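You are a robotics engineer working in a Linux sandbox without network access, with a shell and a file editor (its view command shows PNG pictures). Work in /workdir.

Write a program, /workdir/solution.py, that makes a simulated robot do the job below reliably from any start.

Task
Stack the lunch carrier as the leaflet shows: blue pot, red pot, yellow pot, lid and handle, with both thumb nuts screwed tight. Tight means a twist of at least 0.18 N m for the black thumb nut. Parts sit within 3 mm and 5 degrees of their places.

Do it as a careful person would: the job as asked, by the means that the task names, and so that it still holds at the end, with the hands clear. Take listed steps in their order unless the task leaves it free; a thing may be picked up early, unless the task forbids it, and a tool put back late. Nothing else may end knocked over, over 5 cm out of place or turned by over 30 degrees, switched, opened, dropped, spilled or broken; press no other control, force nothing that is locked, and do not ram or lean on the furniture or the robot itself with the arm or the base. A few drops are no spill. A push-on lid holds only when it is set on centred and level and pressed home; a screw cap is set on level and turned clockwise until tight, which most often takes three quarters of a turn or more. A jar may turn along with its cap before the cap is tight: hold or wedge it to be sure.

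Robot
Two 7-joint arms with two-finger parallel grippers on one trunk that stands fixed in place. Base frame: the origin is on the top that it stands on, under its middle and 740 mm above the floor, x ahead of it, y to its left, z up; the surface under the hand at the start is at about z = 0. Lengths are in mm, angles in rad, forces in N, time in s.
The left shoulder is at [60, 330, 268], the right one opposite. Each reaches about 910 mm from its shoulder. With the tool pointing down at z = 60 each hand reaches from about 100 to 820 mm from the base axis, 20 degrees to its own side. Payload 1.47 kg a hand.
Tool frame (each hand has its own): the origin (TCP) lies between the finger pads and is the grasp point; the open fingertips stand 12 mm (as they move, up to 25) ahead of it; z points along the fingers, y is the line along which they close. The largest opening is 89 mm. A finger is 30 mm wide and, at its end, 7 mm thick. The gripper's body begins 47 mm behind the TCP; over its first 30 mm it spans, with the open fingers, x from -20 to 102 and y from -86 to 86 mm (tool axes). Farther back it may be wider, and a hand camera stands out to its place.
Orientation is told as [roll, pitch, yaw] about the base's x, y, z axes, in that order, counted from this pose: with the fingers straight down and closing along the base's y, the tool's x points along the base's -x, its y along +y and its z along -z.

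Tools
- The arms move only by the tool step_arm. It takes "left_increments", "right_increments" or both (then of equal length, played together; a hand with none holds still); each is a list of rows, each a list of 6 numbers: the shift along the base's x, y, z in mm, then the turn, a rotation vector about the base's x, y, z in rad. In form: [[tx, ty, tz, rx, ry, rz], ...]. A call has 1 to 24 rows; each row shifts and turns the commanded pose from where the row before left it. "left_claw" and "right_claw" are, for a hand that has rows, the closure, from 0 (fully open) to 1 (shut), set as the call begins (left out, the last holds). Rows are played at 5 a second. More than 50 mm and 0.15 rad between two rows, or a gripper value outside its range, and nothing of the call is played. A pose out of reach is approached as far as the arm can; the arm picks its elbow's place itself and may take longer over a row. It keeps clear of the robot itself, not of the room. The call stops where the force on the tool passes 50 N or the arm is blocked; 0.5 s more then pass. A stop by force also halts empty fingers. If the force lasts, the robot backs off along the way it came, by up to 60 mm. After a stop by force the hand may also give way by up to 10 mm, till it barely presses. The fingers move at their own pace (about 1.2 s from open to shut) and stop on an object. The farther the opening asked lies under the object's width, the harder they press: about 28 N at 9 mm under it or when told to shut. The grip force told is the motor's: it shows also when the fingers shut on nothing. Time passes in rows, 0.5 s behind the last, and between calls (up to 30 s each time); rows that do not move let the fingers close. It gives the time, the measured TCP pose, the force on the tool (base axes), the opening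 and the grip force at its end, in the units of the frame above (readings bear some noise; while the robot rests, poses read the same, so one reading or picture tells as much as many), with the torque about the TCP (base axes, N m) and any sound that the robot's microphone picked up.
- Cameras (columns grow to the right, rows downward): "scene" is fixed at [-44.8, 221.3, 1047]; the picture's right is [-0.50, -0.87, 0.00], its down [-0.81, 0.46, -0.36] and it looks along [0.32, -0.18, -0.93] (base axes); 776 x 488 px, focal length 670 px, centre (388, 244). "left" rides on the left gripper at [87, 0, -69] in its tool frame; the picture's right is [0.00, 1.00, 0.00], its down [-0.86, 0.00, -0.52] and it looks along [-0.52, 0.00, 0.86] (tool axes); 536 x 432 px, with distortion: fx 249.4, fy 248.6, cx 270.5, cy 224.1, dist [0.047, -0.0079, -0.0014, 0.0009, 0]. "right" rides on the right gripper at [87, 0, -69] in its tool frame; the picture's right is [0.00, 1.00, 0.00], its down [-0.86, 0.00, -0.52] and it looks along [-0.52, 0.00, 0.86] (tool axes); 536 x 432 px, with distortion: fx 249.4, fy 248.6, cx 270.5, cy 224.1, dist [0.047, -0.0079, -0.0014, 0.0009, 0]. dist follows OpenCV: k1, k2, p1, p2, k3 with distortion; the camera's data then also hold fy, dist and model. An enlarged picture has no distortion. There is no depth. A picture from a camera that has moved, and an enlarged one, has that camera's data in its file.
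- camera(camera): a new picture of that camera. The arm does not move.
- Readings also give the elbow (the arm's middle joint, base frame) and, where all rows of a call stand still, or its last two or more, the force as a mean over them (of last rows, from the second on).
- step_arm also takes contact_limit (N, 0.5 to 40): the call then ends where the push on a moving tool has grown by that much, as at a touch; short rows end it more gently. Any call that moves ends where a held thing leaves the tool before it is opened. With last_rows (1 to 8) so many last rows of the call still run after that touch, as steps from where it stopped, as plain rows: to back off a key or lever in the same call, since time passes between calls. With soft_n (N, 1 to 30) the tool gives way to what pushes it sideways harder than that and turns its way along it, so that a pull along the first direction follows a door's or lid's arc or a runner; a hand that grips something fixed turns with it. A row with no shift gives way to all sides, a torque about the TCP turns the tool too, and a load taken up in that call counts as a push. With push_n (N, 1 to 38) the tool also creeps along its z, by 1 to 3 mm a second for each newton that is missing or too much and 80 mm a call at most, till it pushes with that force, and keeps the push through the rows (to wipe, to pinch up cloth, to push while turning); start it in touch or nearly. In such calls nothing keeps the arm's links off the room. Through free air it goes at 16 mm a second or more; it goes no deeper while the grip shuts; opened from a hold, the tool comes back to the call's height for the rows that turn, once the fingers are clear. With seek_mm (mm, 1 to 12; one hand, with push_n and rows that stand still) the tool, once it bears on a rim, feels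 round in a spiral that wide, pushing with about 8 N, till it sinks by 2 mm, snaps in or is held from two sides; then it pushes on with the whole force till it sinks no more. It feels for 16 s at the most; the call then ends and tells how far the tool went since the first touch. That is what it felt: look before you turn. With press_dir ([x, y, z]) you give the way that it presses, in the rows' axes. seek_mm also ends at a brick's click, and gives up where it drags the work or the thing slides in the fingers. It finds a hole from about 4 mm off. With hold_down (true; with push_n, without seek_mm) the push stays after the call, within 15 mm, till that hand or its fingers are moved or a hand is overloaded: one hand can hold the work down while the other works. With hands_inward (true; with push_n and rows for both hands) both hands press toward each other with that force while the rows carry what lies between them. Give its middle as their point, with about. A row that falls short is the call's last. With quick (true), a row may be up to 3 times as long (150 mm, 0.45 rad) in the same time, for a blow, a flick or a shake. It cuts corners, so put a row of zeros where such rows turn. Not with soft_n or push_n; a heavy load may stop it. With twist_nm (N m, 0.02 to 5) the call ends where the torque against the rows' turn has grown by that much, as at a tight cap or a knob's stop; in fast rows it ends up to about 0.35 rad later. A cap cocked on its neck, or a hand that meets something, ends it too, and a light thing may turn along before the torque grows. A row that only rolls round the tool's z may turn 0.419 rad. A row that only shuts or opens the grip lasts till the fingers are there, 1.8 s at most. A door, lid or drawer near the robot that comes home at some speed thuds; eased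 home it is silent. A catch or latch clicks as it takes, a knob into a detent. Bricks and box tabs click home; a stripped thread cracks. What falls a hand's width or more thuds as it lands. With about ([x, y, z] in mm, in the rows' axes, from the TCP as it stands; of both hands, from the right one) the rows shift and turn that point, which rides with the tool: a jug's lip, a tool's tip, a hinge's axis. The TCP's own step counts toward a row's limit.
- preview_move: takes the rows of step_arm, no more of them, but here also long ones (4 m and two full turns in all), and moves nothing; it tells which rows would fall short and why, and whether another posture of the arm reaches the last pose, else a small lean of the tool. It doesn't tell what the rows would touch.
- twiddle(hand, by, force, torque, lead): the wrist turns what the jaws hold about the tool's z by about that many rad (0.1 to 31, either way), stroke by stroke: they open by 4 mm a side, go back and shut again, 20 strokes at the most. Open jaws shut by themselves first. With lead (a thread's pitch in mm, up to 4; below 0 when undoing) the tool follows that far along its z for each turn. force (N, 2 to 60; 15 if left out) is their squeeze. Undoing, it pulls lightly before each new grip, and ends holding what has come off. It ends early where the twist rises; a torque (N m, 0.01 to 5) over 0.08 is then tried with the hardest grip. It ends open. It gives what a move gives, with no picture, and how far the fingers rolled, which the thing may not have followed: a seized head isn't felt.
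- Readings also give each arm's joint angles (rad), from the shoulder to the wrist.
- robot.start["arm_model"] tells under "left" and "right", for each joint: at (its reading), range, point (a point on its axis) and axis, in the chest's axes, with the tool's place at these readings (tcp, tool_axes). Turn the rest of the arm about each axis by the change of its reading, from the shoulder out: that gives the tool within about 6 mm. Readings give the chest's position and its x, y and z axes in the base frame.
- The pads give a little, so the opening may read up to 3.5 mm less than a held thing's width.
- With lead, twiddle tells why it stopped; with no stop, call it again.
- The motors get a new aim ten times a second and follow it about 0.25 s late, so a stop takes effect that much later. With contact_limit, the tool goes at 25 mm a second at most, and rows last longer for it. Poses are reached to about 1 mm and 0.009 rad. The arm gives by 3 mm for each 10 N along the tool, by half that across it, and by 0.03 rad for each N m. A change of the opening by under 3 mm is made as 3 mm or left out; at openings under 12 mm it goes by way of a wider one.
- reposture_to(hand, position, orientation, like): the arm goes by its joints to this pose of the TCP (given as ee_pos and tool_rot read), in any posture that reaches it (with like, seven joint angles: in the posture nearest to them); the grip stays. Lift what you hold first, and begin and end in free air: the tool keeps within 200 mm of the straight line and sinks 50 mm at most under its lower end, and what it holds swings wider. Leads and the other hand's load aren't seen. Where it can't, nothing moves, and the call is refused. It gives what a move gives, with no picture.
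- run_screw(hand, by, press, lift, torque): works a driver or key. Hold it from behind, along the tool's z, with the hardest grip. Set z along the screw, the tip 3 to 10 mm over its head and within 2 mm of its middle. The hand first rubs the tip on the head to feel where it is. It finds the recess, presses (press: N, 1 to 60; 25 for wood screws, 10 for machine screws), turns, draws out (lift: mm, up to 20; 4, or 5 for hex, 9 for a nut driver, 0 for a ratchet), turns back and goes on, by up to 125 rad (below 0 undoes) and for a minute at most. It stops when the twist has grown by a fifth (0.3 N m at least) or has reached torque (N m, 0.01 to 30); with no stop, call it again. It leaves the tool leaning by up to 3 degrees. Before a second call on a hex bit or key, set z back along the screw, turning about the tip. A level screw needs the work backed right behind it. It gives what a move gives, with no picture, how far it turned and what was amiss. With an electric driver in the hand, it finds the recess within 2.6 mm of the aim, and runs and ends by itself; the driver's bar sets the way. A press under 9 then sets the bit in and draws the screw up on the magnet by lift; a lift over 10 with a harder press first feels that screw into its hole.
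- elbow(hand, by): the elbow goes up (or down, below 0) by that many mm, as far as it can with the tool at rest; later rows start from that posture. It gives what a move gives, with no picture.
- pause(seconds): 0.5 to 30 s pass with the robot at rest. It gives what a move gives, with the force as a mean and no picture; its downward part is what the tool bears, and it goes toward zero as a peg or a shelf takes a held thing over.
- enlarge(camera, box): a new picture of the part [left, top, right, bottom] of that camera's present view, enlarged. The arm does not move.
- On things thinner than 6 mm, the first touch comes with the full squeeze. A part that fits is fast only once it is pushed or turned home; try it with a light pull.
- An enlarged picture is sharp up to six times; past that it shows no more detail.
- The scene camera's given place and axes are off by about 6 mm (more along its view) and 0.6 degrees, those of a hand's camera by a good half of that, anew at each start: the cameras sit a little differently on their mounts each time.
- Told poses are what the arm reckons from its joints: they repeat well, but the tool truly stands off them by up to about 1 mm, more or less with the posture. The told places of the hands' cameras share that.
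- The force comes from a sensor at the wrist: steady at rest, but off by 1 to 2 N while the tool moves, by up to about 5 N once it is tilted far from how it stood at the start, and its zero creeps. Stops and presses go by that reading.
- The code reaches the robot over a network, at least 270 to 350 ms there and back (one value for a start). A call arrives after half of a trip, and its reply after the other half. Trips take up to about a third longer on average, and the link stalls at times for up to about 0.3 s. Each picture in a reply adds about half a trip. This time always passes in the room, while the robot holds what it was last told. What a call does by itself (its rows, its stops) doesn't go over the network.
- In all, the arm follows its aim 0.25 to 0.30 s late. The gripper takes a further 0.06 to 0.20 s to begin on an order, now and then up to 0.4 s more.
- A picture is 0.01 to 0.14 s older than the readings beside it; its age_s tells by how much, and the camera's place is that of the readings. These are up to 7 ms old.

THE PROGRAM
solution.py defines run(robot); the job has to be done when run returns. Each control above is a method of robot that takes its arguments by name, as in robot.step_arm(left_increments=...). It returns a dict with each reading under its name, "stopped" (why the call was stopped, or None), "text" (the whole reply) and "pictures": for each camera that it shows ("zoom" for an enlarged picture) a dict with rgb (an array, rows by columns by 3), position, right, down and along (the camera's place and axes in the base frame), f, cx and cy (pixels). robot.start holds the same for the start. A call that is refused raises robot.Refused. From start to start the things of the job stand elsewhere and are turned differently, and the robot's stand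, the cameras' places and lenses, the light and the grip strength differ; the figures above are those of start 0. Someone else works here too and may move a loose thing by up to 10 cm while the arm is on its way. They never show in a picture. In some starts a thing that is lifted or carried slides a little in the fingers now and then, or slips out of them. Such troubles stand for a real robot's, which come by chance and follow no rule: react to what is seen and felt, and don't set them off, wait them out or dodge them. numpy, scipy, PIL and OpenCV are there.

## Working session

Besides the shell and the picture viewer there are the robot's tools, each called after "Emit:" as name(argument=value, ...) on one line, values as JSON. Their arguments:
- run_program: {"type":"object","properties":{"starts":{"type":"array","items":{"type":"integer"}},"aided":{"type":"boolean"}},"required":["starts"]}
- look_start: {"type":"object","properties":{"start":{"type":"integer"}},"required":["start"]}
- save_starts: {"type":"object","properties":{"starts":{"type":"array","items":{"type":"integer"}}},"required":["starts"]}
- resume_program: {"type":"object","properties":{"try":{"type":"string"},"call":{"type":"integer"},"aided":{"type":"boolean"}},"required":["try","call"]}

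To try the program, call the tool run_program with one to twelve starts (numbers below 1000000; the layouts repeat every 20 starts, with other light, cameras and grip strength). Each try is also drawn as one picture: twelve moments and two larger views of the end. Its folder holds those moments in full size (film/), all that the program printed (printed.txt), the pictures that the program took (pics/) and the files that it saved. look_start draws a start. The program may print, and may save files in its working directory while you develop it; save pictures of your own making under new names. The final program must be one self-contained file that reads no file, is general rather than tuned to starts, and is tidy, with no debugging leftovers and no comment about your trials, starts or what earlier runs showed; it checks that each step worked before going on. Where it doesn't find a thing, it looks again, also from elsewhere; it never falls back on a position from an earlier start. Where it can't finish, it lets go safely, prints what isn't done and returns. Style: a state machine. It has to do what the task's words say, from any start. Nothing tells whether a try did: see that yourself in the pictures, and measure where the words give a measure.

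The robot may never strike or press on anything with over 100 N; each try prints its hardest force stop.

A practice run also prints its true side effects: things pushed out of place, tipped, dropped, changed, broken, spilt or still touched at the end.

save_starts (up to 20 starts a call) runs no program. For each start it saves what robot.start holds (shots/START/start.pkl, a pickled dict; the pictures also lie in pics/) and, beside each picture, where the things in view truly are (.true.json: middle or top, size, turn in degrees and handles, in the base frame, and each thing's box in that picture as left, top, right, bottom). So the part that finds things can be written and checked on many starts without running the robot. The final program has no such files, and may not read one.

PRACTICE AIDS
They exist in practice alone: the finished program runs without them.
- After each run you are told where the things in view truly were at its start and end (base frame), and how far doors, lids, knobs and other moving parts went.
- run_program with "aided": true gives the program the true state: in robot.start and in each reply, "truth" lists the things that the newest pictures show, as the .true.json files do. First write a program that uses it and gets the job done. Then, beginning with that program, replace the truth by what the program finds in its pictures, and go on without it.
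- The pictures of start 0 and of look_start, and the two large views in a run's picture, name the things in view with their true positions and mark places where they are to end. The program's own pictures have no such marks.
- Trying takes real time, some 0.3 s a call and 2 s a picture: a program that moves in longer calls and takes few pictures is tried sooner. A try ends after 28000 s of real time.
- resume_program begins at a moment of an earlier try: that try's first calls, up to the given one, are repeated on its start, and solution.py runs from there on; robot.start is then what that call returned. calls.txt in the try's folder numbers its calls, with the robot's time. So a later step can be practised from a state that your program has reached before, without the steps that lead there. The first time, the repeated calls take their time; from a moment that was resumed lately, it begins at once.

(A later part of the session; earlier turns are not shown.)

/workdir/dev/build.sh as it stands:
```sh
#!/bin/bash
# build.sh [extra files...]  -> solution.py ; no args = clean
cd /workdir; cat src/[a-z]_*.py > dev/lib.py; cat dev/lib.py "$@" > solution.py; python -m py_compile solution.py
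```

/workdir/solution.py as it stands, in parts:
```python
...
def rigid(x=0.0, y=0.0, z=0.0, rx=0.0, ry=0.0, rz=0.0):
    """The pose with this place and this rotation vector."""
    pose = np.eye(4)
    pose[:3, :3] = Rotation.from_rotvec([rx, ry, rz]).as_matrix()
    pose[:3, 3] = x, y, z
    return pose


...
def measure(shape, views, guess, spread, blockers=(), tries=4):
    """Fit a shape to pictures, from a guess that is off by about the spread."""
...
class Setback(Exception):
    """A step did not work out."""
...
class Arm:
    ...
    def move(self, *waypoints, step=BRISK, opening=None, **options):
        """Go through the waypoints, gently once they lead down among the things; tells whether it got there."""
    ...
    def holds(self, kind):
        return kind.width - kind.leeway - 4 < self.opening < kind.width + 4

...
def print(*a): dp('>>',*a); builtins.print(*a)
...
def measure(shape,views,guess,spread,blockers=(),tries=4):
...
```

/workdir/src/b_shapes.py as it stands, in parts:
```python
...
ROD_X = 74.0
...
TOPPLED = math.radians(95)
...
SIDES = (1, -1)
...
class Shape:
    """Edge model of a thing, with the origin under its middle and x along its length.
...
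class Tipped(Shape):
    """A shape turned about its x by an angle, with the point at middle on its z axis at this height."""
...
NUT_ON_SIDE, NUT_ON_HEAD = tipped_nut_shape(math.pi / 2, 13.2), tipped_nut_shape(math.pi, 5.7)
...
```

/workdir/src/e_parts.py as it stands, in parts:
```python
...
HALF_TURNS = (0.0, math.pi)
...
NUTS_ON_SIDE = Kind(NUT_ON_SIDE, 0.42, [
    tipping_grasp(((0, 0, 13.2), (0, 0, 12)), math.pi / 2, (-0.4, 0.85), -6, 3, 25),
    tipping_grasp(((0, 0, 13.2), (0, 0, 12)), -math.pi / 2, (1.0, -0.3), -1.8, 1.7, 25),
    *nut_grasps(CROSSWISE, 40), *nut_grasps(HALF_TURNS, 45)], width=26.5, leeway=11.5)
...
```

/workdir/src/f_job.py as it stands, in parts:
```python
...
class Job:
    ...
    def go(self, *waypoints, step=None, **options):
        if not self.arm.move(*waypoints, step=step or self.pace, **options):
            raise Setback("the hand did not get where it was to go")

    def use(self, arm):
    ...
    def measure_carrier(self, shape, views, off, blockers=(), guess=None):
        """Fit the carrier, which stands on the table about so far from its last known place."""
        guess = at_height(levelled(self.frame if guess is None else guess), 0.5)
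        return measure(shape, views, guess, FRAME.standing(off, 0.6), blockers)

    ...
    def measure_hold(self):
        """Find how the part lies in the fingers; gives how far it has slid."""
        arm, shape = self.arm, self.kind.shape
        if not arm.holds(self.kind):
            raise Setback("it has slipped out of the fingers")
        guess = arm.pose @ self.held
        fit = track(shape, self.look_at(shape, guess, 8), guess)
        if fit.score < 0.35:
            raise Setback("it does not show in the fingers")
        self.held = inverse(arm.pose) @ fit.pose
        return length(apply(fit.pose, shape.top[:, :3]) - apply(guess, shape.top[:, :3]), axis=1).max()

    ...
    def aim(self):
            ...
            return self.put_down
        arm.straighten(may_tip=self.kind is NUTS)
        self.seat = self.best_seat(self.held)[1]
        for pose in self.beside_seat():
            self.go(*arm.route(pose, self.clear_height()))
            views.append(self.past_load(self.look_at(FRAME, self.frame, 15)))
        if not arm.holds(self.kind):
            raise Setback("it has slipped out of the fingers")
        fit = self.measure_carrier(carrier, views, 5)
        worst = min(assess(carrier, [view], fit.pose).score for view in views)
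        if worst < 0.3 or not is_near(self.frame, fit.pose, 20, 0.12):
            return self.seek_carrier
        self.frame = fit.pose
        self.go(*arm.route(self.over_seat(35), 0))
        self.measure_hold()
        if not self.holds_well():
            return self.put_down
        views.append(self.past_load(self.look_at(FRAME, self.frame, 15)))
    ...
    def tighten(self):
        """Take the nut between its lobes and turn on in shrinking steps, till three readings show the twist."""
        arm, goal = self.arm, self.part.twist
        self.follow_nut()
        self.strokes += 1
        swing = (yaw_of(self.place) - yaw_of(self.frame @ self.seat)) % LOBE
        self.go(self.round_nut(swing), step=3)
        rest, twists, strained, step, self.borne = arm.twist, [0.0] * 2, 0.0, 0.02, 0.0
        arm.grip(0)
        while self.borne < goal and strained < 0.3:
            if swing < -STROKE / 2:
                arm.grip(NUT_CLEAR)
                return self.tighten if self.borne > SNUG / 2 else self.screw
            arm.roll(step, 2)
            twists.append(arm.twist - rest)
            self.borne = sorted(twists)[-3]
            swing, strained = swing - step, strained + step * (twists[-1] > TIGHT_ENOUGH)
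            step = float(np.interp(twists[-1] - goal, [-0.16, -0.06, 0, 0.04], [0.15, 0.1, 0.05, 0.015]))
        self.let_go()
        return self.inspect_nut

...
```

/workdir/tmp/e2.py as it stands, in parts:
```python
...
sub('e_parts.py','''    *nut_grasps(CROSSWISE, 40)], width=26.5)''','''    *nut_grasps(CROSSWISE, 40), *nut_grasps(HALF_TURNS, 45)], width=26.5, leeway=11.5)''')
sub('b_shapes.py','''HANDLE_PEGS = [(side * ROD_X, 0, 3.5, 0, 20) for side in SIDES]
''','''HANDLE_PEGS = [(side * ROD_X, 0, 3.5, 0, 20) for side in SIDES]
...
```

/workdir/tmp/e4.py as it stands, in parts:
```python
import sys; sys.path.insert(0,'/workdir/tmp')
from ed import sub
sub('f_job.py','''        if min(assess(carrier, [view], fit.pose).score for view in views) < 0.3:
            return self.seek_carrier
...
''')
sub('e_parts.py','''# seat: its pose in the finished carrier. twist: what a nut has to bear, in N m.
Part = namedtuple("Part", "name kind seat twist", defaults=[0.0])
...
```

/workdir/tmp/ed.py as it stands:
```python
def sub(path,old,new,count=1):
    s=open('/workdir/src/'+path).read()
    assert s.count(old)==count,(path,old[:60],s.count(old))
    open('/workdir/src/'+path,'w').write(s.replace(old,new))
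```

```bash
cd /workdir && cp -r src tmp/src_before_039 && cat > tmp/e5.py <<'EOF'
import sys; sys.path.insert(0,'/workdir/tmp')
from ed import sub
sub('f_job.py','''        if not self.arm.move(*waypoints, step=step or self.pace, **options):
            raise Setback("the hand did not get where it was to go")
''','''        arrived = self.arm.move(*waypoints, step=step or self.pace, **options)
        self.check_hold()
        if not arrived:
            raise Setback("the hand did not get where it was to go")

    def check_hold(self):
        if self.held is not None and not self.arm.holds(self.kind):
            raise Setback("it has slipped out of the fingers")
''')
sub('f_job.py','''        if not arm.holds(self.kind):
            raise Setback("it has slipped out of the fingers")
        guess = arm.pose @ self.held
''','''        self.check_hold()
        guess = arm.pose @ self.held
''')
sub('f_job.py','''        if not arm.holds(self.kind):
            raise Setback("it has slipped out of the fingers")
        fit = self.measure_carrier(carrier, views, 5)
''','''        fit = self.measure_carrier(carrier, views, 5)
''')
sub('f_job.py','[0.15, 0.1, 0.05, 0.015]','[0.1, 0.08, 0.04, 0.015]')
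EOF
python tmp/e5.py && dev/build.sh && sed -n 296,316p src/f_job.py; grep -n "self.go(" src/f_job.py; awk 'length>125' solution.py
```

```text
    def beside_seat(self):
        """Poses from which the carrier shows past the held part."""
        high = self.over_seat(self.kind.entry + 95)
        return [self.arm.drawn_in(high @ rigid(y=self.held[1, 3] + side * 55))
                for side in SIDES if side * self.held[1, 3] > -20]

    # States: fetching a part

    def search(self):
        """Look over the table till the carrier and the next part are found."""
        self.kind, known = self.part.kind, self.seen.get(self.part.name)
        if self.kind in (HANDLES, NUTS) and "tray" not in self.fixtures:
            self.survey(TRAY_LOOKOUT)
        order = sorted(LOOKOUTS, key=lambda lookout: apart(known[0].pose, rigid(lookout.x, lookout.y))
                       if known else self.visits[lookout])
        for lookout in order + SPARE_LOOKOUTS:
            found = self.survey(lookout)
            if found and self.frame is not None:
                found.sort(key=lambda thing: self.hands_for(thing.pose)[0].distance(thing.pose))
                self.kind, self.place = found[self.setbacks // 3 % len(found)]
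108:        self.go(*self.way_down(self.place))
348:        self.go(*arm.way_in(self.place @ self.grasp.pose), opening=self.grasp.opening)
368:        self.go(rigid(z=12) @ goal)
379:        self.go(behind(goal, 28))
391:            self.go(pinned(levelled(self.place), pivot, apply(self.place, pivot)) @ inverse(self.held), step=2)
395:        self.go(*lift, step=8)
399:            self.go(clear)
427:            self.go(*arm.route(pose, self.clear_height()))
434:        self.go(*arm.route(self.over_seat(35), 0))
446:            self.go(self.over_seat(8), step=10)
553:        self.go(self.round_nut(STROKE / 2), step=3)
572:        self.go(self.round_nut(swing), step=3)
592:        self.go(*arm.route(arm.drawn_in(behind(self.round_nut(), 90)), 250), opening=WIDEST)
612:        self.go(behind(self.round_nut(), 22), opening=NUT_CLEAR)
615:        self.go(self.round_nut(), step=3, contact_limit=3)
    return Tipped(Shape(edges, posts=[(side * ROD_X, 7.8, 1, 29, 14) for side in SIDES]), TOPPLED, 36, 11.2, solids, turns=60)
    rough = [measure(NUT_ON_SIDE, [view], place @ rigid(rz=yaw), rolling, tries=1).pose for yaw in np.arange(8) * math.tau / 8]
    fits += [(NUTS_ON_SIDE, measure(NUT_ON_SIDE, [view], lying @ rigid(rz=yaw), rolling * (0.6, 0.6, 0.6, 1, 1, 0.6), tries=3))
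```

```bash
cd /workdir && cat > tmp/e6.py <<'EOF'
import sys; sys.path.insert(0,'/workdir/tmp')
from ed import sub
sub('b_shapes.py','''    return Tipped(Shape(edges, posts=[(side * ROD_X, 7.8, 1, 29, 14) for side in SIDES]), TOPPLED, 36, 11.2, solids, turns=60)
''','''    sleeves = [(side * ROD_X, 7.8, 1, 29, 14) for side in SIDES]
    return Tipped(Shape(edges, posts=sleeves), TOPPLED, 36, 11.2, solids, turns=60)
''')
sub('e_parts.py','''    rough = [measure(NUT_ON_SIDE, [view], place @ rigid(rz=yaw), rolling, tries=1).pose for yaw in np.arange(8) * math.tau / 8]
''','''    rough = [measure(NUT_ON_SIDE, [view], place @ rigid(rz=eighth * math.tau / 8), rolling, tries=1).pose
             for eighth in range(8)]
''')
sub('e_parts.py','''    fits += [(NUTS_ON_SIDE, measure(NUT_ON_SIDE, [view], lying @ rigid(rz=yaw), rolling * (0.6, 0.6, 0.6, 1, 1, 0.6), tries=3))
             for yaw in HALF_TURNS]
''','''    narrowed = rolling * (0.6, 0.6, 0.6, 1, 1, 0.6)
    fits += [(NUTS_ON_SIDE, measure(NUT_ON_SIDE, [view], lying @ rigid(rz=yaw), narrowed, tries=3)) for yaw in HALF_TURNS]
''')
EOF
python tmp/e6.py && dev/build.sh && awk 'length>125' solution.py; python - <<'EOF'
import ast,re
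src=open('/workdir/solution.py').read()
tree=ast.parse(src)
names={}
for n in ast.walk(tree):
    if isinstance(n,(ast.FunctionDef,ast.ClassDef)): names.setdefault(n.name,0)
    if isinstance(n,ast.Name) and isinstance(n.ctx,ast.Store): names.setdefault(n.id,0)
    if isinstance(n,ast.Attribute) and isinstance(n.ctx,ast.Store): names.setdefault(n.attr,0)
    if isinstance(n,ast.alias): names.setdefault((n.asname or n.name),0)
    if isinstance(n,ast.arg): names.setdefault(n.arg,0)
loads=set()
for n in ast.walk(tree):
    if isinstance(n,ast.Name) and isinstance(n.ctx,ast.Load): loads.add(n.id)
    if isinstance(n,ast.Attribute) and isinstance(n.ctx,ast.Load): loads.add(n.attr)
print('unused:',[k for k in names if k not in loads])
# per-function unused locals
for f in ast.walk(tree):
    if isinstance(f,ast.FunctionDef):
        st={n.id for n in ast.walk(f) if isinstance(n,ast.Name) and isinstance(n.ctx,ast.Store)}|{a.arg for a in f.args.args}
        ld={n.id for n in ast.walk(f) if isinstance(n,ast.Name) and isinstance(n.ctx,ast.Load)}
        if st-ld-{'_','self'}: print(f.name,st-ld)
print(len(src.splitlines()), re.findall(r'open\(|pickle|truth|start \d',src))
EOF
```

```text
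unused: ['_']
1596 []
```

Emit:
run_program(starts=[100,101,102,103,104,105,106,107,108,109,110,111], aided=false)

```text
start 100: the program ran to its end; ended at 1087 s after 504 calls; force stops 0; side effects: none; picture: runs/039_start100/film.png
truly, at the start (base frame, mm): lunch carrier frame middle [363.0, 185.0, 88.0], turned -141.0 degrees; blue lunch pot middle [421.0, 484.0, 27.0], turned -82.0 degrees; red lunch pot middle [428.0, -59.0, 27.0], turned -91.0 degrees; yellow lunch pot middle [276.0, 464.0, 27.0], turned -82.0 degrees; white lunch pot lid middle [281.0, -27.0, 21.0], turned -91.0 degrees; carrying handle middle [372.0, -186.0, 41.0], turned -1.0 degrees; black thumb nut middle [185.0, -162.0, 8.0], turned -170.0 degrees; black thumb nut middle [290.0, -126.0, 13.0], turned 79.0 degrees; brown parts tray middle [355.0, -87.0, 9.0], turned -91.0 degrees; lunch carrier leaflet middle [635.0, 192.0, 133.0], turned -91.0 degrees
truly, at the end (base frame, mm): lunch carrier frame middle [363.0, 187.0, 88.0], turned -142.0 degrees; blue lunch pot middle [363.0, 187.0, 28.0], turned -142.0 degrees; red lunch pot middle [364.0, 187.0, 68.0], turned -142.0 degrees; yellow lunch pot middle [363.0, 187.0, 108.0], turned -142.0 degrees; white lunch pot lid middle [363.0, 188.0, 140.0], turned -77.0 degrees; carrying handle middle [363.0, 188.0, 162.0], turned 38.0 degrees; black thumb nut middle [422.0, 232.0, 169.0], turned -154.0 degrees; black thumb nut middle [305.0, 141.0, 170.0], turned 15.0 degrees; brown parts tray middle [349.0, 474.0, 7.0], turned -82.0 degrees
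The carrier is stacked and both nuts are tight.

start 101: the program ran to its end; ended at 1033 s after 475 calls; force stops 0; side effects: none; picture: runs/039_start101/film.png
truly, at the start (base frame, mm): lunch carrier frame middle [400.0, 204.0, 88.0], turned 168.0 degrees; blue lunch pot middle [429.0, 459.0, 27.0], turned -85.0 degrees; red lunch pot middle [443.0, -35.0, 27.0], turned -90.0 degrees; yellow lunch pot middle [284.0, 447.0, 27.0], turned -85.0 degrees; white lunch pot lid middle [295.0, -7.0, 21.0], turned -90.0 degrees; carrying handle middle [390.0, -163.0, 41.0], turned 0.0 degrees; black thumb nut middle [344.0, -213.0, 8.0], turned -23.0 degrees; lunch carrier leaflet middle [635.0, 195.0, 133.0], turned -90.0 degrees; brown parts tray middle [370.0, -65.0, 9.0], turned -90.0 degrees; brown parts tray middle [356.0, 453.0, 7.0], turned -85.0 degrees
truly, at the end (base frame, mm): lunch carrier frame middle [401.0, 205.0, 88.0], turned 168.0 degrees; blue lunch pot middle [402.0, 204.0, 28.0], turned 167.0 degrees; red lunch pot middle [401.0, 205.0, 68.0], turned -13.0 degrees; yellow lunch pot middle [402.0, 205.0, 108.0], turned 167.0 degrees; white lunch pot lid middle [402.0, 204.0, 140.0], turned -79.0 degrees; carrying handle middle [401.0, 205.0, 162.0], turned 167.0 degrees; black thumb nut middle [474.0, 189.0, 170.0], turned 52.0 degrees; black thumb nut middle [329.0, 221.0, 169.0], turned 49.0 degrees; brown parts tray middle [356.0, 453.0, 7.0], turned -85.0 degrees
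The carrier is stacked and both nuts are tight.

start 102: the program ran to its end; ended at 1256 s after 573 calls; force stops 0; side effects: none; picture: runs/039_start102/film.png
truly, at the start (base frame, mm): lunch carrier frame middle [384.0, 207.0, 88.0], turned -66.0 degrees; blue lunch pot middle [435.0, 464.0, 27.0], turned -94.0 degrees; red lunch pot middle [443.0, -35.0, 27.0], turned -90.0 degrees; yellow lunch pot middle [289.0, 474.0, 27.0], turned -94.0 degrees; white lunch pot lid middle [295.0, -7.0, 21.0], turned -90.0 degrees; carrying handle middle [390.0, -163.0, 41.0], turned 0.0 degrees; black thumb nut middle [258.0, -157.0, 13.0], turned 118.0 degrees; black thumb nut middle [166.0, -167.0, 8.0], turned -80.0 degrees; lunch carrier leaflet middle [635.0, 195.0, 133.0], turned -90.0 degrees; brown parts tray middle [370.0, -65.0, 9.0], turned -90.0 degrees; brown parts tray middle [362.0, 469.0, 7.0], turned -94.0 degrees
truly, at the end (base frame, mm): lunch carrier frame middle [384.0, 206.0, 88.0], turned -67.0 degrees; blue lunch pot middle [384.0, 205.0, 28.0], turned -67.0 degrees; red lunch pot middle [384.0, 206.0, 68.0], turned -67.0 degrees; yellow lunch pot middle [385.0, 205.0, 108.0], turned -67.0 degrees; white lunch pot lid middle [384.0, 204.0, 140.0], turned -89.0 degrees; carrying handle middle [383.0, 205.0, 162.0], turned 113.0 degrees; black thumb nut middle [413.0, 138.0, 170.0], turned 166.0 degrees; black thumb nut middle [355.0, 274.0, 169.0], turned -179.0 degrees; brown parts tray middle [362.0, 469.0, 7.0], turned -94.0 degrees
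nut: the fingers missed it
The carrier is stacked and both nuts are tight.

start 103: the program ran to its end; ended at 1083 s after 478 calls; force stops 0; side effects: none; picture: runs/039_start103/film.png
truly, at the start (base frame, mm): lunch carrier frame middle [379.0, 109.0, 88.0], turned -101.0 degrees; blue lunch pot middle [430.0, 355.0, 27.0], turned -91.0 degrees; red lunch pot middle [438.0, -130.0, 27.0], turned -88.0 degrees; yellow lunch pot middle [284.0, 357.0, 27.0], turned -91.0 degrees; white lunch pot lid middle [289.0, -108.0, 21.0], turned -88.0 degrees; carrying handle middle [391.0, -260.0, 41.0], turned 2.0 degrees; black thumb nut middle [124.0, -175.0, 8.0], turned 169.0 degrees; black thumb nut middle [296.0, -196.0, 13.0], turned -172.0 degrees; lunch carrier leaflet middle [635.0, 95.0, 133.0], turned -90.0 degrees; brown parts tray middle [367.0, -163.0, 9.0], turned -88.0 degrees; brown parts tray middle [357.0, 356.0, 7.0], turned -91.0 degrees
truly, at the end (base frame, mm): lunch carrier frame middle [379.0, 108.0, 88.0], turned -101.0 degrees; blue lunch pot middle [380.0, 107.0, 28.0], turned -101.0 degrees; red lunch pot middle [379.0, 108.0, 68.0], turned -101.0 degrees; yellow lunch pot middle [379.0, 108.0, 108.0], turned 79.0 degrees; white lunch pot lid middle [379.0, 107.0, 140.0], turned -81.0 degrees; carrying handle middle [379.0, 109.0, 162.0], turned 79.0 degrees; black thumb nut middle [393.0, 181.0, 169.0], turned 169.0 degrees; black thumb nut middle [365.0, 35.0, 170.0], turned 168.0 degrees; brown parts tray middle [357.0, 356.0, 7.0], turned -91.0 degrees
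The carrier is stacked and both nuts are tight.

start 104: the program ran to its end; ended at 1191 s after 542 calls; force stops 0; side effects: none; picture: runs/039_start104/film.png
truly, at the start (base frame, mm): lunch carrier frame middle [387.0, 158.0, 88.0], turned 27.0 degrees; blue lunch pot middle [426.0, 410.0, 27.0], turned -95.0 degrees; red lunch pot middle [430.0, -101.0, 27.0], turned -87.0 degrees; yellow lunch pot middle [281.0, 423.0, 27.0], turned -95.0 degrees; white lunch pot lid middle [281.0, -81.0, 21.0], turned -87.0 degrees; carrying handle middle [384.0, -232.0, 41.0], turned 3.0 degrees; black thumb nut middle [285.0, -199.0, 13.0], turned -85.0 degrees; black thumb nut middle [196.0, -211.0, 8.0], turned -134.0 degrees; brown parts tray middle [359.0, -135.0, 9.0], turned -87.0 degrees; lunch carrier leaflet middle [632.0, 128.0, 133.0], turned -90.0 degrees; brown parts tray middle [354.0, 417.0, 7.0], turned -95.0 degrees
truly, at the end (base frame, mm): lunch carrier frame middle [381.0, 161.0, 88.0], turned 18.0 degrees; blue lunch pot middle [381.0, 161.0, 28.0], turned -163.0 degrees; red lunch pot middle [382.0, 162.0, 68.0], turned -163.0 degrees; yellow lunch pot middle [382.0, 161.0, 108.0], turned 18.0 degrees; white lunch pot lid middle [383.0, 160.0, 140.0], turned -81.0 degrees; carrying handle middle [381.0, 162.0, 162.0], turned 17.0 degrees; black thumb nut middle [452.0, 184.0, 169.0], turned -12.0 degrees; black thumb nut middle [311.0, 139.0, 170.0], turned 68.0 degrees; brown parts tray middle [354.0, 417.0, 7.0], turned -95.0 degrees
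nut: it is not where it was
The carrier is stacked and both nuts are tight.

start 105: the program ran to its end; ended at 1202 s after 557 calls; force stops 0; side effects: none; picture: runs/039_start105/film.png
truly, at the start (base frame, mm): lunch carrier frame middle [414.0, 177.0, 88.0], turned 0.0 degrees; blue lunch pot middle [419.0, 404.0, 27.0], turned -88.0 degrees; red lunch pot middle [431.0, -89.0, 27.0], turned -86.0 degrees; yellow lunch pot middle [274.0, 456.0, 27.0], turned 99.0 degrees; white lunch pot lid middle [281.0, -71.0, 21.0], turned -86.0 degrees; carrying handle middle [387.0, -220.0, 41.0], turned 4.0 degrees; black thumb nut middle [249.0, -242.0, 13.0], turned -82.0 degrees; brown parts tray middle [360.0, -124.0, 9.0], turned -86.0 degrees; lunch carrier leaflet middle [634.0, 140.0, 133.0], turned -90.0 degrees; brown parts tray middle [346.0, 401.0, 7.0], turned -88.0 degrees
truly, at the end (base frame, mm): lunch carrier frame middle [413.0, 177.0, 88.0], turned -3.0 degrees; blue lunch pot middle [413.0, 178.0, 28.0], turned 177.0 degrees; red lunch pot middle [413.0, 177.0, 68.0], turned -3.0 degrees; yellow lunch pot middle [413.0, 176.0, 108.0], turned -3.0 degrees; white lunch pot lid middle [413.0, 177.0, 140.0], turned -76.0 degrees; carrying handle middle [412.0, 177.0, 162.0], turned 177.0 degrees; black thumb nut middle [487.0, 174.0, 169.0], turned 112.0 degrees; black thumb nut middle [339.0, 180.0, 170.0], turned -178.0 degrees; brown parts tray middle [346.0, 401.0, 7.0], turned -88.0 degrees
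The carrier is stacked and both nuts are tight.

start 106: the program ran to its end; ended at 1220 s after 545 calls; force stops 0; side effects: none; picture: runs/039_start106/film.png
truly, at the start (base frame, mm): lunch carrier frame middle [364.0, 128.0, 88.0], turned 177.0 degrees; blue lunch pot middle [424.0, 376.0, 27.0], turned -95.0 degrees; red lunch pot middle [443.0, -85.0, 27.0], turned -90.0 degrees; yellow lunch pot middle [279.0, 388.0, 27.0], turned -95.0 degrees; white lunch pot lid middle [295.0, -57.0, 21.0], turned -90.0 degrees; carrying handle middle [390.0, -213.0, 41.0], turned 0.0 degrees; black thumb nut middle [242.0, -203.0, 13.0], turned 7.0 degrees; black thumb nut middle [157.0, -158.0, 8.0], turned 113.0 degrees; brown parts tray middle [370.0, -115.0, 9.0], turned -90.0 degrees; lunch carrier leaflet middle [635.0, 145.0, 133.0], turned -90.0 degrees; brown parts tray middle [352.0, 382.0, 7.0], turned -95.0 degrees
truly, at the end (base frame, mm): lunch carrier frame middle [364.0, 127.0, 88.0], turned 176.0 degrees; blue lunch pot middle [364.0, 126.0, 28.0], turned -5.0 degrees; red lunch pot middle [364.0, 126.0, 68.0], turned -5.0 degrees; yellow lunch pot middle [364.0, 126.0, 108.0], turned 176.0 degrees; white lunch pot lid middle [365.0, 126.0, 140.0], turned -82.0 degrees; carrying handle middle [363.0, 127.0, 162.0], turned 176.0 degrees; black thumb nut middle [290.0, 133.0, 169.0], turned -120.0 degrees; black thumb nut middle [437.0, 121.0, 170.0], turned 16.0 degrees; brown parts tray middle [352.0, 382.0, 7.0], turned -95.0 degrees
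nut: the fingers met something
nut: the fingers missed it
The carrier is stacked and both nuts are tight.

start 107: the program ran to its end; ended at 1305 s after 609 calls; force stops 0; side effects: none; picture: runs/039_start107/film.png
truly, at the start (base frame, mm): lunch carrier frame middle [312.0, 148.0, 88.0], turned 11.0 degrees; blue lunch pot middle [416.0, 406.0, 27.0], turned -87.0 degrees; red lunch pot middle [443.0, -85.0, 27.0], turned -90.0 degrees; yellow lunch pot middle [270.0, 397.0, 27.0], turned -87.0 degrees; white lunch pot lid middle [295.0, -57.0, 21.0], turned -90.0 degrees; carrying handle middle [390.0, -213.0, 41.0], turned 0.0 degrees; black thumb nut middle [320.0, -155.0, 13.0], turned -90.0 degrees; lunch carrier leaflet middle [635.0, 145.0, 133.0], turned -90.0 degrees; brown parts tray middle [370.0, -115.0, 9.0], turned -90.0 degrees; brown parts tray middle [343.0, 402.0, 7.0], turned -87.0 degrees
truly, at the end (base frame, mm): lunch carrier frame middle [311.0, 149.0, 88.0], turned 10.0 degrees; blue lunch pot middle [311.0, 149.0, 28.0], turned 9.0 degrees; red lunch pot middle [311.0, 149.0, 68.0], turned 9.0 degrees; yellow lunch pot middle [311.0, 149.0, 108.0], turned 10.0 degrees; white lunch pot lid middle [311.0, 151.0, 140.0], turned -80.0 degrees; carrying handle middle [311.0, 149.0, 162.0], turned -171.0 degrees; black thumb nut middle [384.0, 161.0, 169.0], turned 127.0 degrees; black thumb nut middle [238.0, 136.0, 170.0], turned -178.0 degrees; brown parts tray middle [343.0, 402.0, 7.0], turned -87.0 degrees
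red pot: it has slipped out of the fingers
yellow pot: it has slipped out of the fingers
yellow pot: it has slipped out of the fingers
The carrier is stacked and both nuts are tight.

start 108: the program ran to its end; ended at 1090 s after 494 calls; force stops 0; side effects: none; picture: runs/039_start108/film.png
truly, at the start (base frame, mm): lunch carrier frame middle [350.0, 96.0, 88.0], turned 22.0 degrees; blue lunch pot middle [417.0, 368.0, 27.0], turned -90.0 degrees; red lunch pot middle [446.0, -138.0, 27.0], turned -90.0 degrees; yellow lunch pot middle [264.0, 409.0, 27.0], turned -80.0 degrees; white lunch pot lid middle [298.0, -110.0, 21.0], turned -90.0 degrees; carrying handle middle [393.0, -266.0, 41.0], turned 0.0 degrees; black thumb nut middle [268.0, -218.0, 13.0], turned 167.0 degrees; black thumb nut middle [183.0, -218.0, 8.0], turned 0.0 degrees; brown parts tray middle [373.0, -168.0, 9.0], turned -90.0 degrees; lunch carrier leaflet middle [635.0, 95.0, 133.0], turned -90.0 degrees; brown parts tray middle [344.0, 368.0, 7.0], turned -90.0 degrees
truly, at the end (base frame, mm): lunch carrier frame middle [345.0, 96.0, 88.0], turned 13.0 degrees; blue lunch pot middle [344.0, 95.0, 28.0], turned -167.0 degrees; red lunch pot middle [345.0, 97.0, 68.0], turned -167.0 degrees; yellow lunch pot middle [345.0, 96.0, 108.0], turned 13.0 degrees; white lunch pot lid middle [345.0, 96.0, 140.0], turned -89.0 degrees; carrying handle middle [345.0, 97.0, 162.0], turned 13.0 degrees; black thumb nut middle [273.0, 79.0, 170.0], turned 37.0 degrees; black thumb nut middle [417.0, 113.0, 169.0], turned -96.0 degrees; brown parts tray middle [344.0, 368.0, 7.0], turned -90.0 degrees
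The carrier is stacked and both nuts are tight.

start 109: the program ran to its end; ended at 1211 s after 582 calls; force stops 0; side effects: none; picture: runs/039_start109/film.png
truly, at the start (base frame, mm): lunch carrier frame middle [339.0, 104.0, 88.0], turned -179.0 degrees; blue lunch pot middle [371.0, 349.0, 27.0], turned -98.0 degrees; red lunch pot middle [393.0, -135.0, 27.0], turned -90.0 degrees; yellow lunch pot middle [226.0, 368.0, 27.0], turned -98.0 degrees; white lunch pot lid middle [245.0, -107.0, 21.0], turned -90.0 degrees; carrying handle middle [340.0, -263.0, 41.0], turned 0.0 degrees; black thumb nut middle [189.0, -274.0, 13.0], turned -116.0 degrees; black thumb nut middle [76.0, -235.0, 8.0], turned -71.0 degrees; lunch carrier leaflet middle [585.0, 95.0, 133.0], turned -90.0 degrees; brown parts tray middle [320.0, -165.0, 9.0], turned -90.0 degrees
truly, at the end (base frame, mm): lunch carrier frame middle [350.0, 101.0, 88.0], turned 177.0 degrees; blue lunch pot middle [350.0, 100.0, 28.0], turned -3.0 degrees; red lunch pot middle [350.0, 101.0, 68.0], turned -3.0 degrees; yellow lunch pot middle [350.0, 101.0, 108.0], turned 177.0 degrees; white lunch pot lid middle [350.0, 101.0, 140.0], turned -78.0 degrees; carrying handle middle [349.0, 101.0, 162.0], turned 177.0 degrees; black thumb nut middle [276.0, 104.0, 170.0], turned 145.0 degrees; black thumb nut middle [424.0, 97.0, 169.0], turned -136.0 degrees; brown parts tray middle [299.0, 358.0, 7.0], turned -98.0 degrees
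nut: the hand did not get where it was to go
The carrier is stacked and both nuts are tight.

start 110: the program ran to its end; ended at 1035 s after 479 calls; force stops 0; side effects: none; picture: runs/039_start110/film.png
truly, at the start (base frame, mm): lunch carrier frame middle [319.0, 157.0, 88.0], turned 97.0 degrees; blue lunch pot middle [418.0, 430.0, 27.0], turned -88.0 degrees; red lunch pot middle [443.0, -85.0, 27.0], turned -90.0 degrees; yellow lunch pot middle [272.0, 425.0, 27.0], turned -88.0 degrees; white lunch pot lid middle [295.0, -57.0, 21.0], turned -90.0 degrees; carrying handle middle [390.0, -213.0, 41.0], turned 0.0 degrees; black thumb nut middle [246.0, -171.0, 13.0], turned -81.0 degrees; black thumb nut middle [138.0, -172.0, 8.0], turned 81.0 degrees; lunch carrier leaflet middle [635.0, 145.0, 133.0], turned -90.0 degrees; brown parts tray middle [370.0, -115.0, 9.0], turned -90.0 degrees; brown parts tray middle [345.0, 428.0, 7.0], turned -88.0 degrees
truly, at the end (base frame, mm): lunch carrier frame middle [319.0, 157.0, 88.0], turned 95.0 degrees; blue lunch pot middle [318.0, 158.0, 28.0], turned -85.0 degrees; red lunch pot middle [319.0, 158.0, 68.0], turned -85.0 degrees; yellow lunch pot middle [318.0, 158.0, 108.0], turned 95.0 degrees; white lunch pot lid middle [319.0, 158.0, 140.0], turned -79.0 degrees; carrying handle middle [319.0, 158.0, 162.0], turned 95.0 degrees; black thumb nut middle [325.0, 84.0, 170.0], turned 174.0 degrees; black thumb nut middle [312.0, 231.0, 170.0], turned 127.0 degrees; brown parts tray middle [345.0, 428.0, 7.0], turned -88.0 degrees
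The carrier is stacked and both nuts are tight.

start 111: the program ran to its end; ended at 1146 s after 534 calls; force stops 0; side effects: none; picture: runs/039_start111/film.png
truly, at the start (base frame, mm): lunch carrier frame middle [412.0, 153.0, 88.0], turned 4.0 degrees; blue lunch pot middle [423.0, 436.0, 27.0], turned -85.0 degrees; red lunch pot middle [443.0, -85.0, 27.0], turned -90.0 degrees; yellow lunch pot middle [277.0, 424.0, 27.0], turned -85.0 degrees; white lunch pot lid middle [295.0, -57.0, 21.0], turned -90.0 degrees; carrying handle middle [390.0, -213.0, 41.0], turned 0.0 degrees; black thumb nut middle [142.0, -134.0, 8.0], turned -102.0 degrees; black thumb nut middle [61.0, -175.0, 8.0], turned 160.0 degrees; lunch carrier leaflet middle [635.0, 145.0, 133.0], turned -90.0 degrees; brown parts tray middle [370.0, -115.0, 9.0], turned -90.0 degrees; brown parts tray middle [350.0, 430.0, 7.0], turned -85.0 degrees
truly, at the end (base frame, mm): lunch carrier frame middle [412.0, 154.0, 88.0], turned 2.0 degrees; blue lunch pot middle [412.0, 155.0, 28.0], turned -178.0 degrees; red lunch pot middle [412.0, 154.0, 68.0], turned 1.0 degrees; yellow lunch pot middle [412.0, 153.0, 108.0], turned -178.0 degrees; white lunch pot lid middle [412.0, 153.0, 140.0], turned -75.0 degrees; carrying handle middle [412.0, 153.0, 162.0], turned -179.0 degrees; black thumb nut middle [338.0, 152.0, 170.0], turned 156.0 degrees; black thumb nut middle [486.0, 156.0, 169.0], turned 24.0 degrees; brown parts tray middle [350.0, 430.0, 7.0], turned -85.0 degrees
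The carrier is stacked and both nuts are tight.
```

View /workdir/runs/039_start107/film.png

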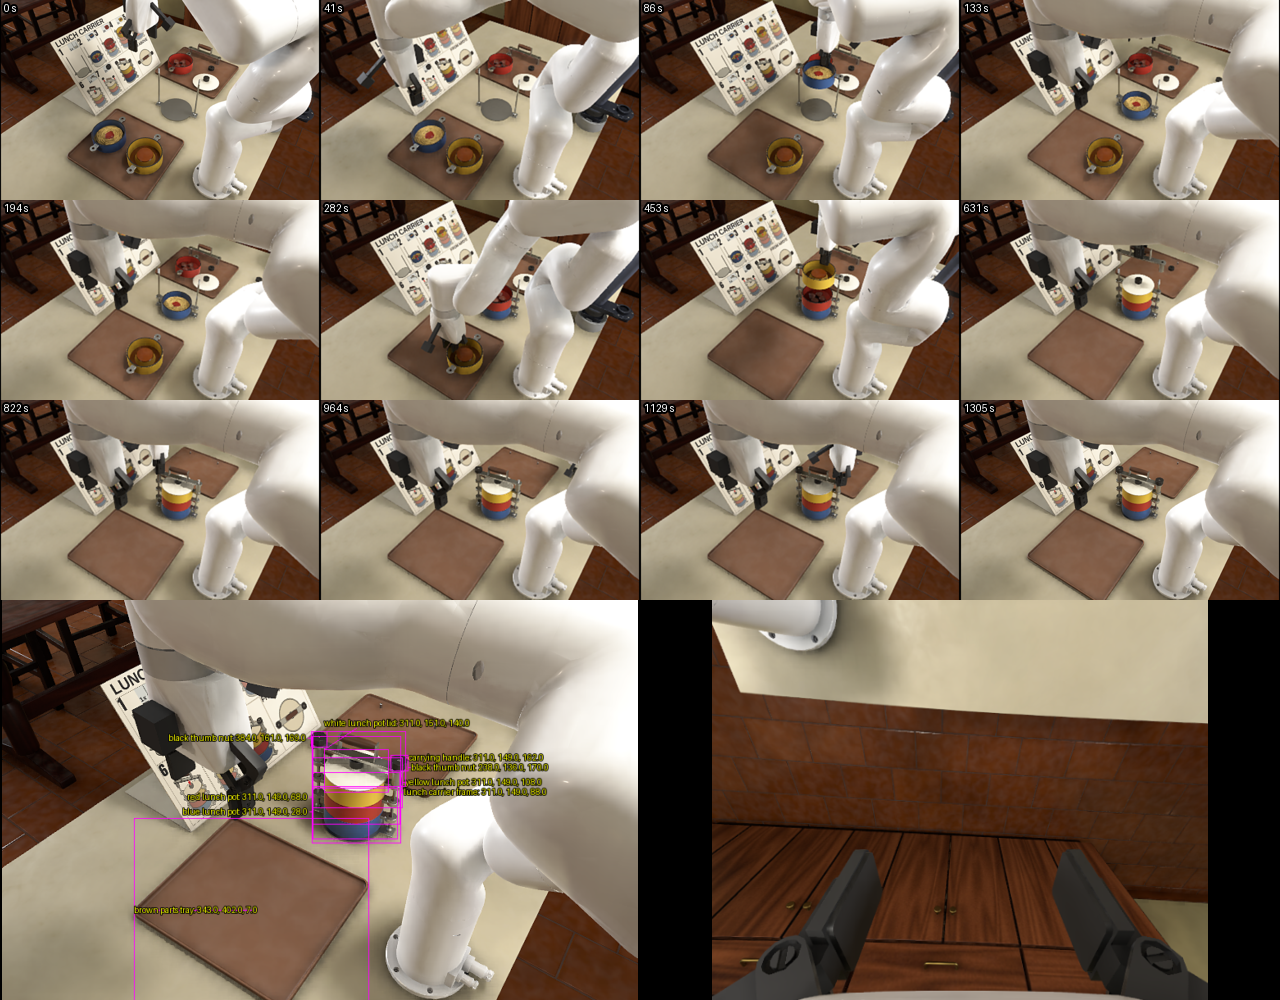

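```bash
cd /workdir && cp solution.py tmp/solution_039.py; ls runs/039_start107 runs/039_start107/film; ls runs/039_start107/pics | head; cat runs/039_start107/printed.txt; head -5 runs/039_start107/calls.txt
```

```text
runs/039_start107:
calls.txt
film
film.png
pics
printed.txt
solution.py

runs/039_start107/film:
00_0s.png
01_41s.png
02_86s.png
03_133s.png
04_194s.png
05_282s.png
06_453s.png
07_631s.png
08_822s.png
09_964s.png
10_1129s.png
11_1305s.png
000_left.json
000_left.png
000_right.json
000_right.png
000_scene.json
000_scene.png
004_zoom.json
004_zoom.png
007_zoom.json
007_zoom.png
red pot: it has slipped out of the fingers
yellow pot: it has slipped out of the fingers
yellow pot: it has slipped out of the fingers
The carrier is stacked and both nuts are tight.
1 3.3 s step_arm
2 5.2 s step_arm
3 5.5 s enlarge
4 12.1 s step_arm
5 12.4 s enlarge
```

```bash
cd /workdir && cat dev/x_verify.py; grep -h "verify" runs/038_start*/dbg.txt | cut -c1-260; tail -3 runs/039_start100/calls.txt; python - <<'EOF'
import json,glob
print(open(sorted(glob.glob('/workdir/shots/*/pics/*scene.true.json'))[0]).read()[:900])
EOF
```

```text
# practice only: after the job, undo each nut slowly (second nut first) and log the twist against the angle
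def run(robot):
    pickle.dump(robot.start,open('start.pkl','wb')); _wrap(robot); job=Job(robot); job.run()
    if len(job.stacked)<8: return
    DBG.update(verbose=0)
    for which in (6,7):
        job.stacked=PARTS[:7]; job.__class__.part=property(lambda s,w=which: PARTS[w]); job.kind=NUTS; job.borne=0
        job.inspect_nut(); job.take_nut(); arm=job.arm
        job.follow_nut(); swing=(yaw_of(job.place)-yaw_of(job.frame@job.seat))%LOBE
        job.go(job.round_nut(swing),step=3); y0=yaw_of(job.measure_nut(2)); t0=_ts('nut')+' '+_ts('frame')
        rest=arm.twist; arm.grip(0); tw=[arm.twist-rest]
        while len(tw)<14 and sorted([0]+tw)[-2]<0.2:
            arm.roll(0.015,2); tw.append(arm.twist-rest)
        arm.grip(NUT_CLEAR); y1=yaw_of(job.measure_nut(2))
        builtins.print('CHECK',which,'tw',' '.join('%d'%round(100*t) for t in tw),'| nut turned %.1f deg'%math.degrees((y0-y1+LOBE/2)%LOBE-LOBE/2))
        dp(t0,'->',_ts('nut'),_ts('frame')); job.let_go()
    job.arm.park()
502 1079.5 s enlarge
503 1081.9 s enlarge
504 1087.1 s step_arm
{"time_s": 0.0, "things": [{"name": "lunch carrier frame", "centre": [363.0, 185.0, 88.0], "size": [168.0, 120.0, 176.0], "yaw": -141.0, "tilt": 0, "foot_top_z": [0.0, 177.0], "box": [225, 207, 339, 302]}, {"name": "blue lunch pot", "centre": [421.0, 484.0, 27.0], "size": [170.0, 112.0, 44.0], "yaw": -82.0, "tilt": 0, "foot_top_z": [5.0, 49.0], "box": [100, 282, 147, 357]}, {"name": "red lunch pot", "centre": [428.0, -59.0, 27.0], "size": [170.0, 112.0, 44.0], "yaw": -91.0, "tilt": 0, "foot_top_z": [5.0, 49.0], "box": [354, 131, 443, 200]}, {"name": "yellow lunch pot", "centre": [276.0, 464.0, 27.0], "size": [170.0, 112.0, 44.0], "yaw": -82.0, "tilt": 0, "foot_top_z": [5.0, 49.0], "box": [91, 355, 195, 434]}, {"name": "white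 lunch pot lid", "centre": [281.0, -27.0, 21.0], "size": [112.0, 112.0, 32.0], "yaw": -91.0, "tilt": 0, "foot_top_z": [5.0, 37.0], "box": [392, 216, 460, 279]}, {"nam
```

```bash
cd /workdir && dev/build.sh dev/debug.py dev/x_verify.py; tail -3 solution.py
```

```text
        builtins.print('CHECK',which,'tw',' '.join('%d'%round(100*t) for t in tw),'| nut turned %.1f deg'%math.degrees((y0-y1+LOBE/2)%LOBE-LOBE/2))
        dp(t0,'->',_ts('nut'),_ts('frame')); job.let_go()
    job.arm.park()
```

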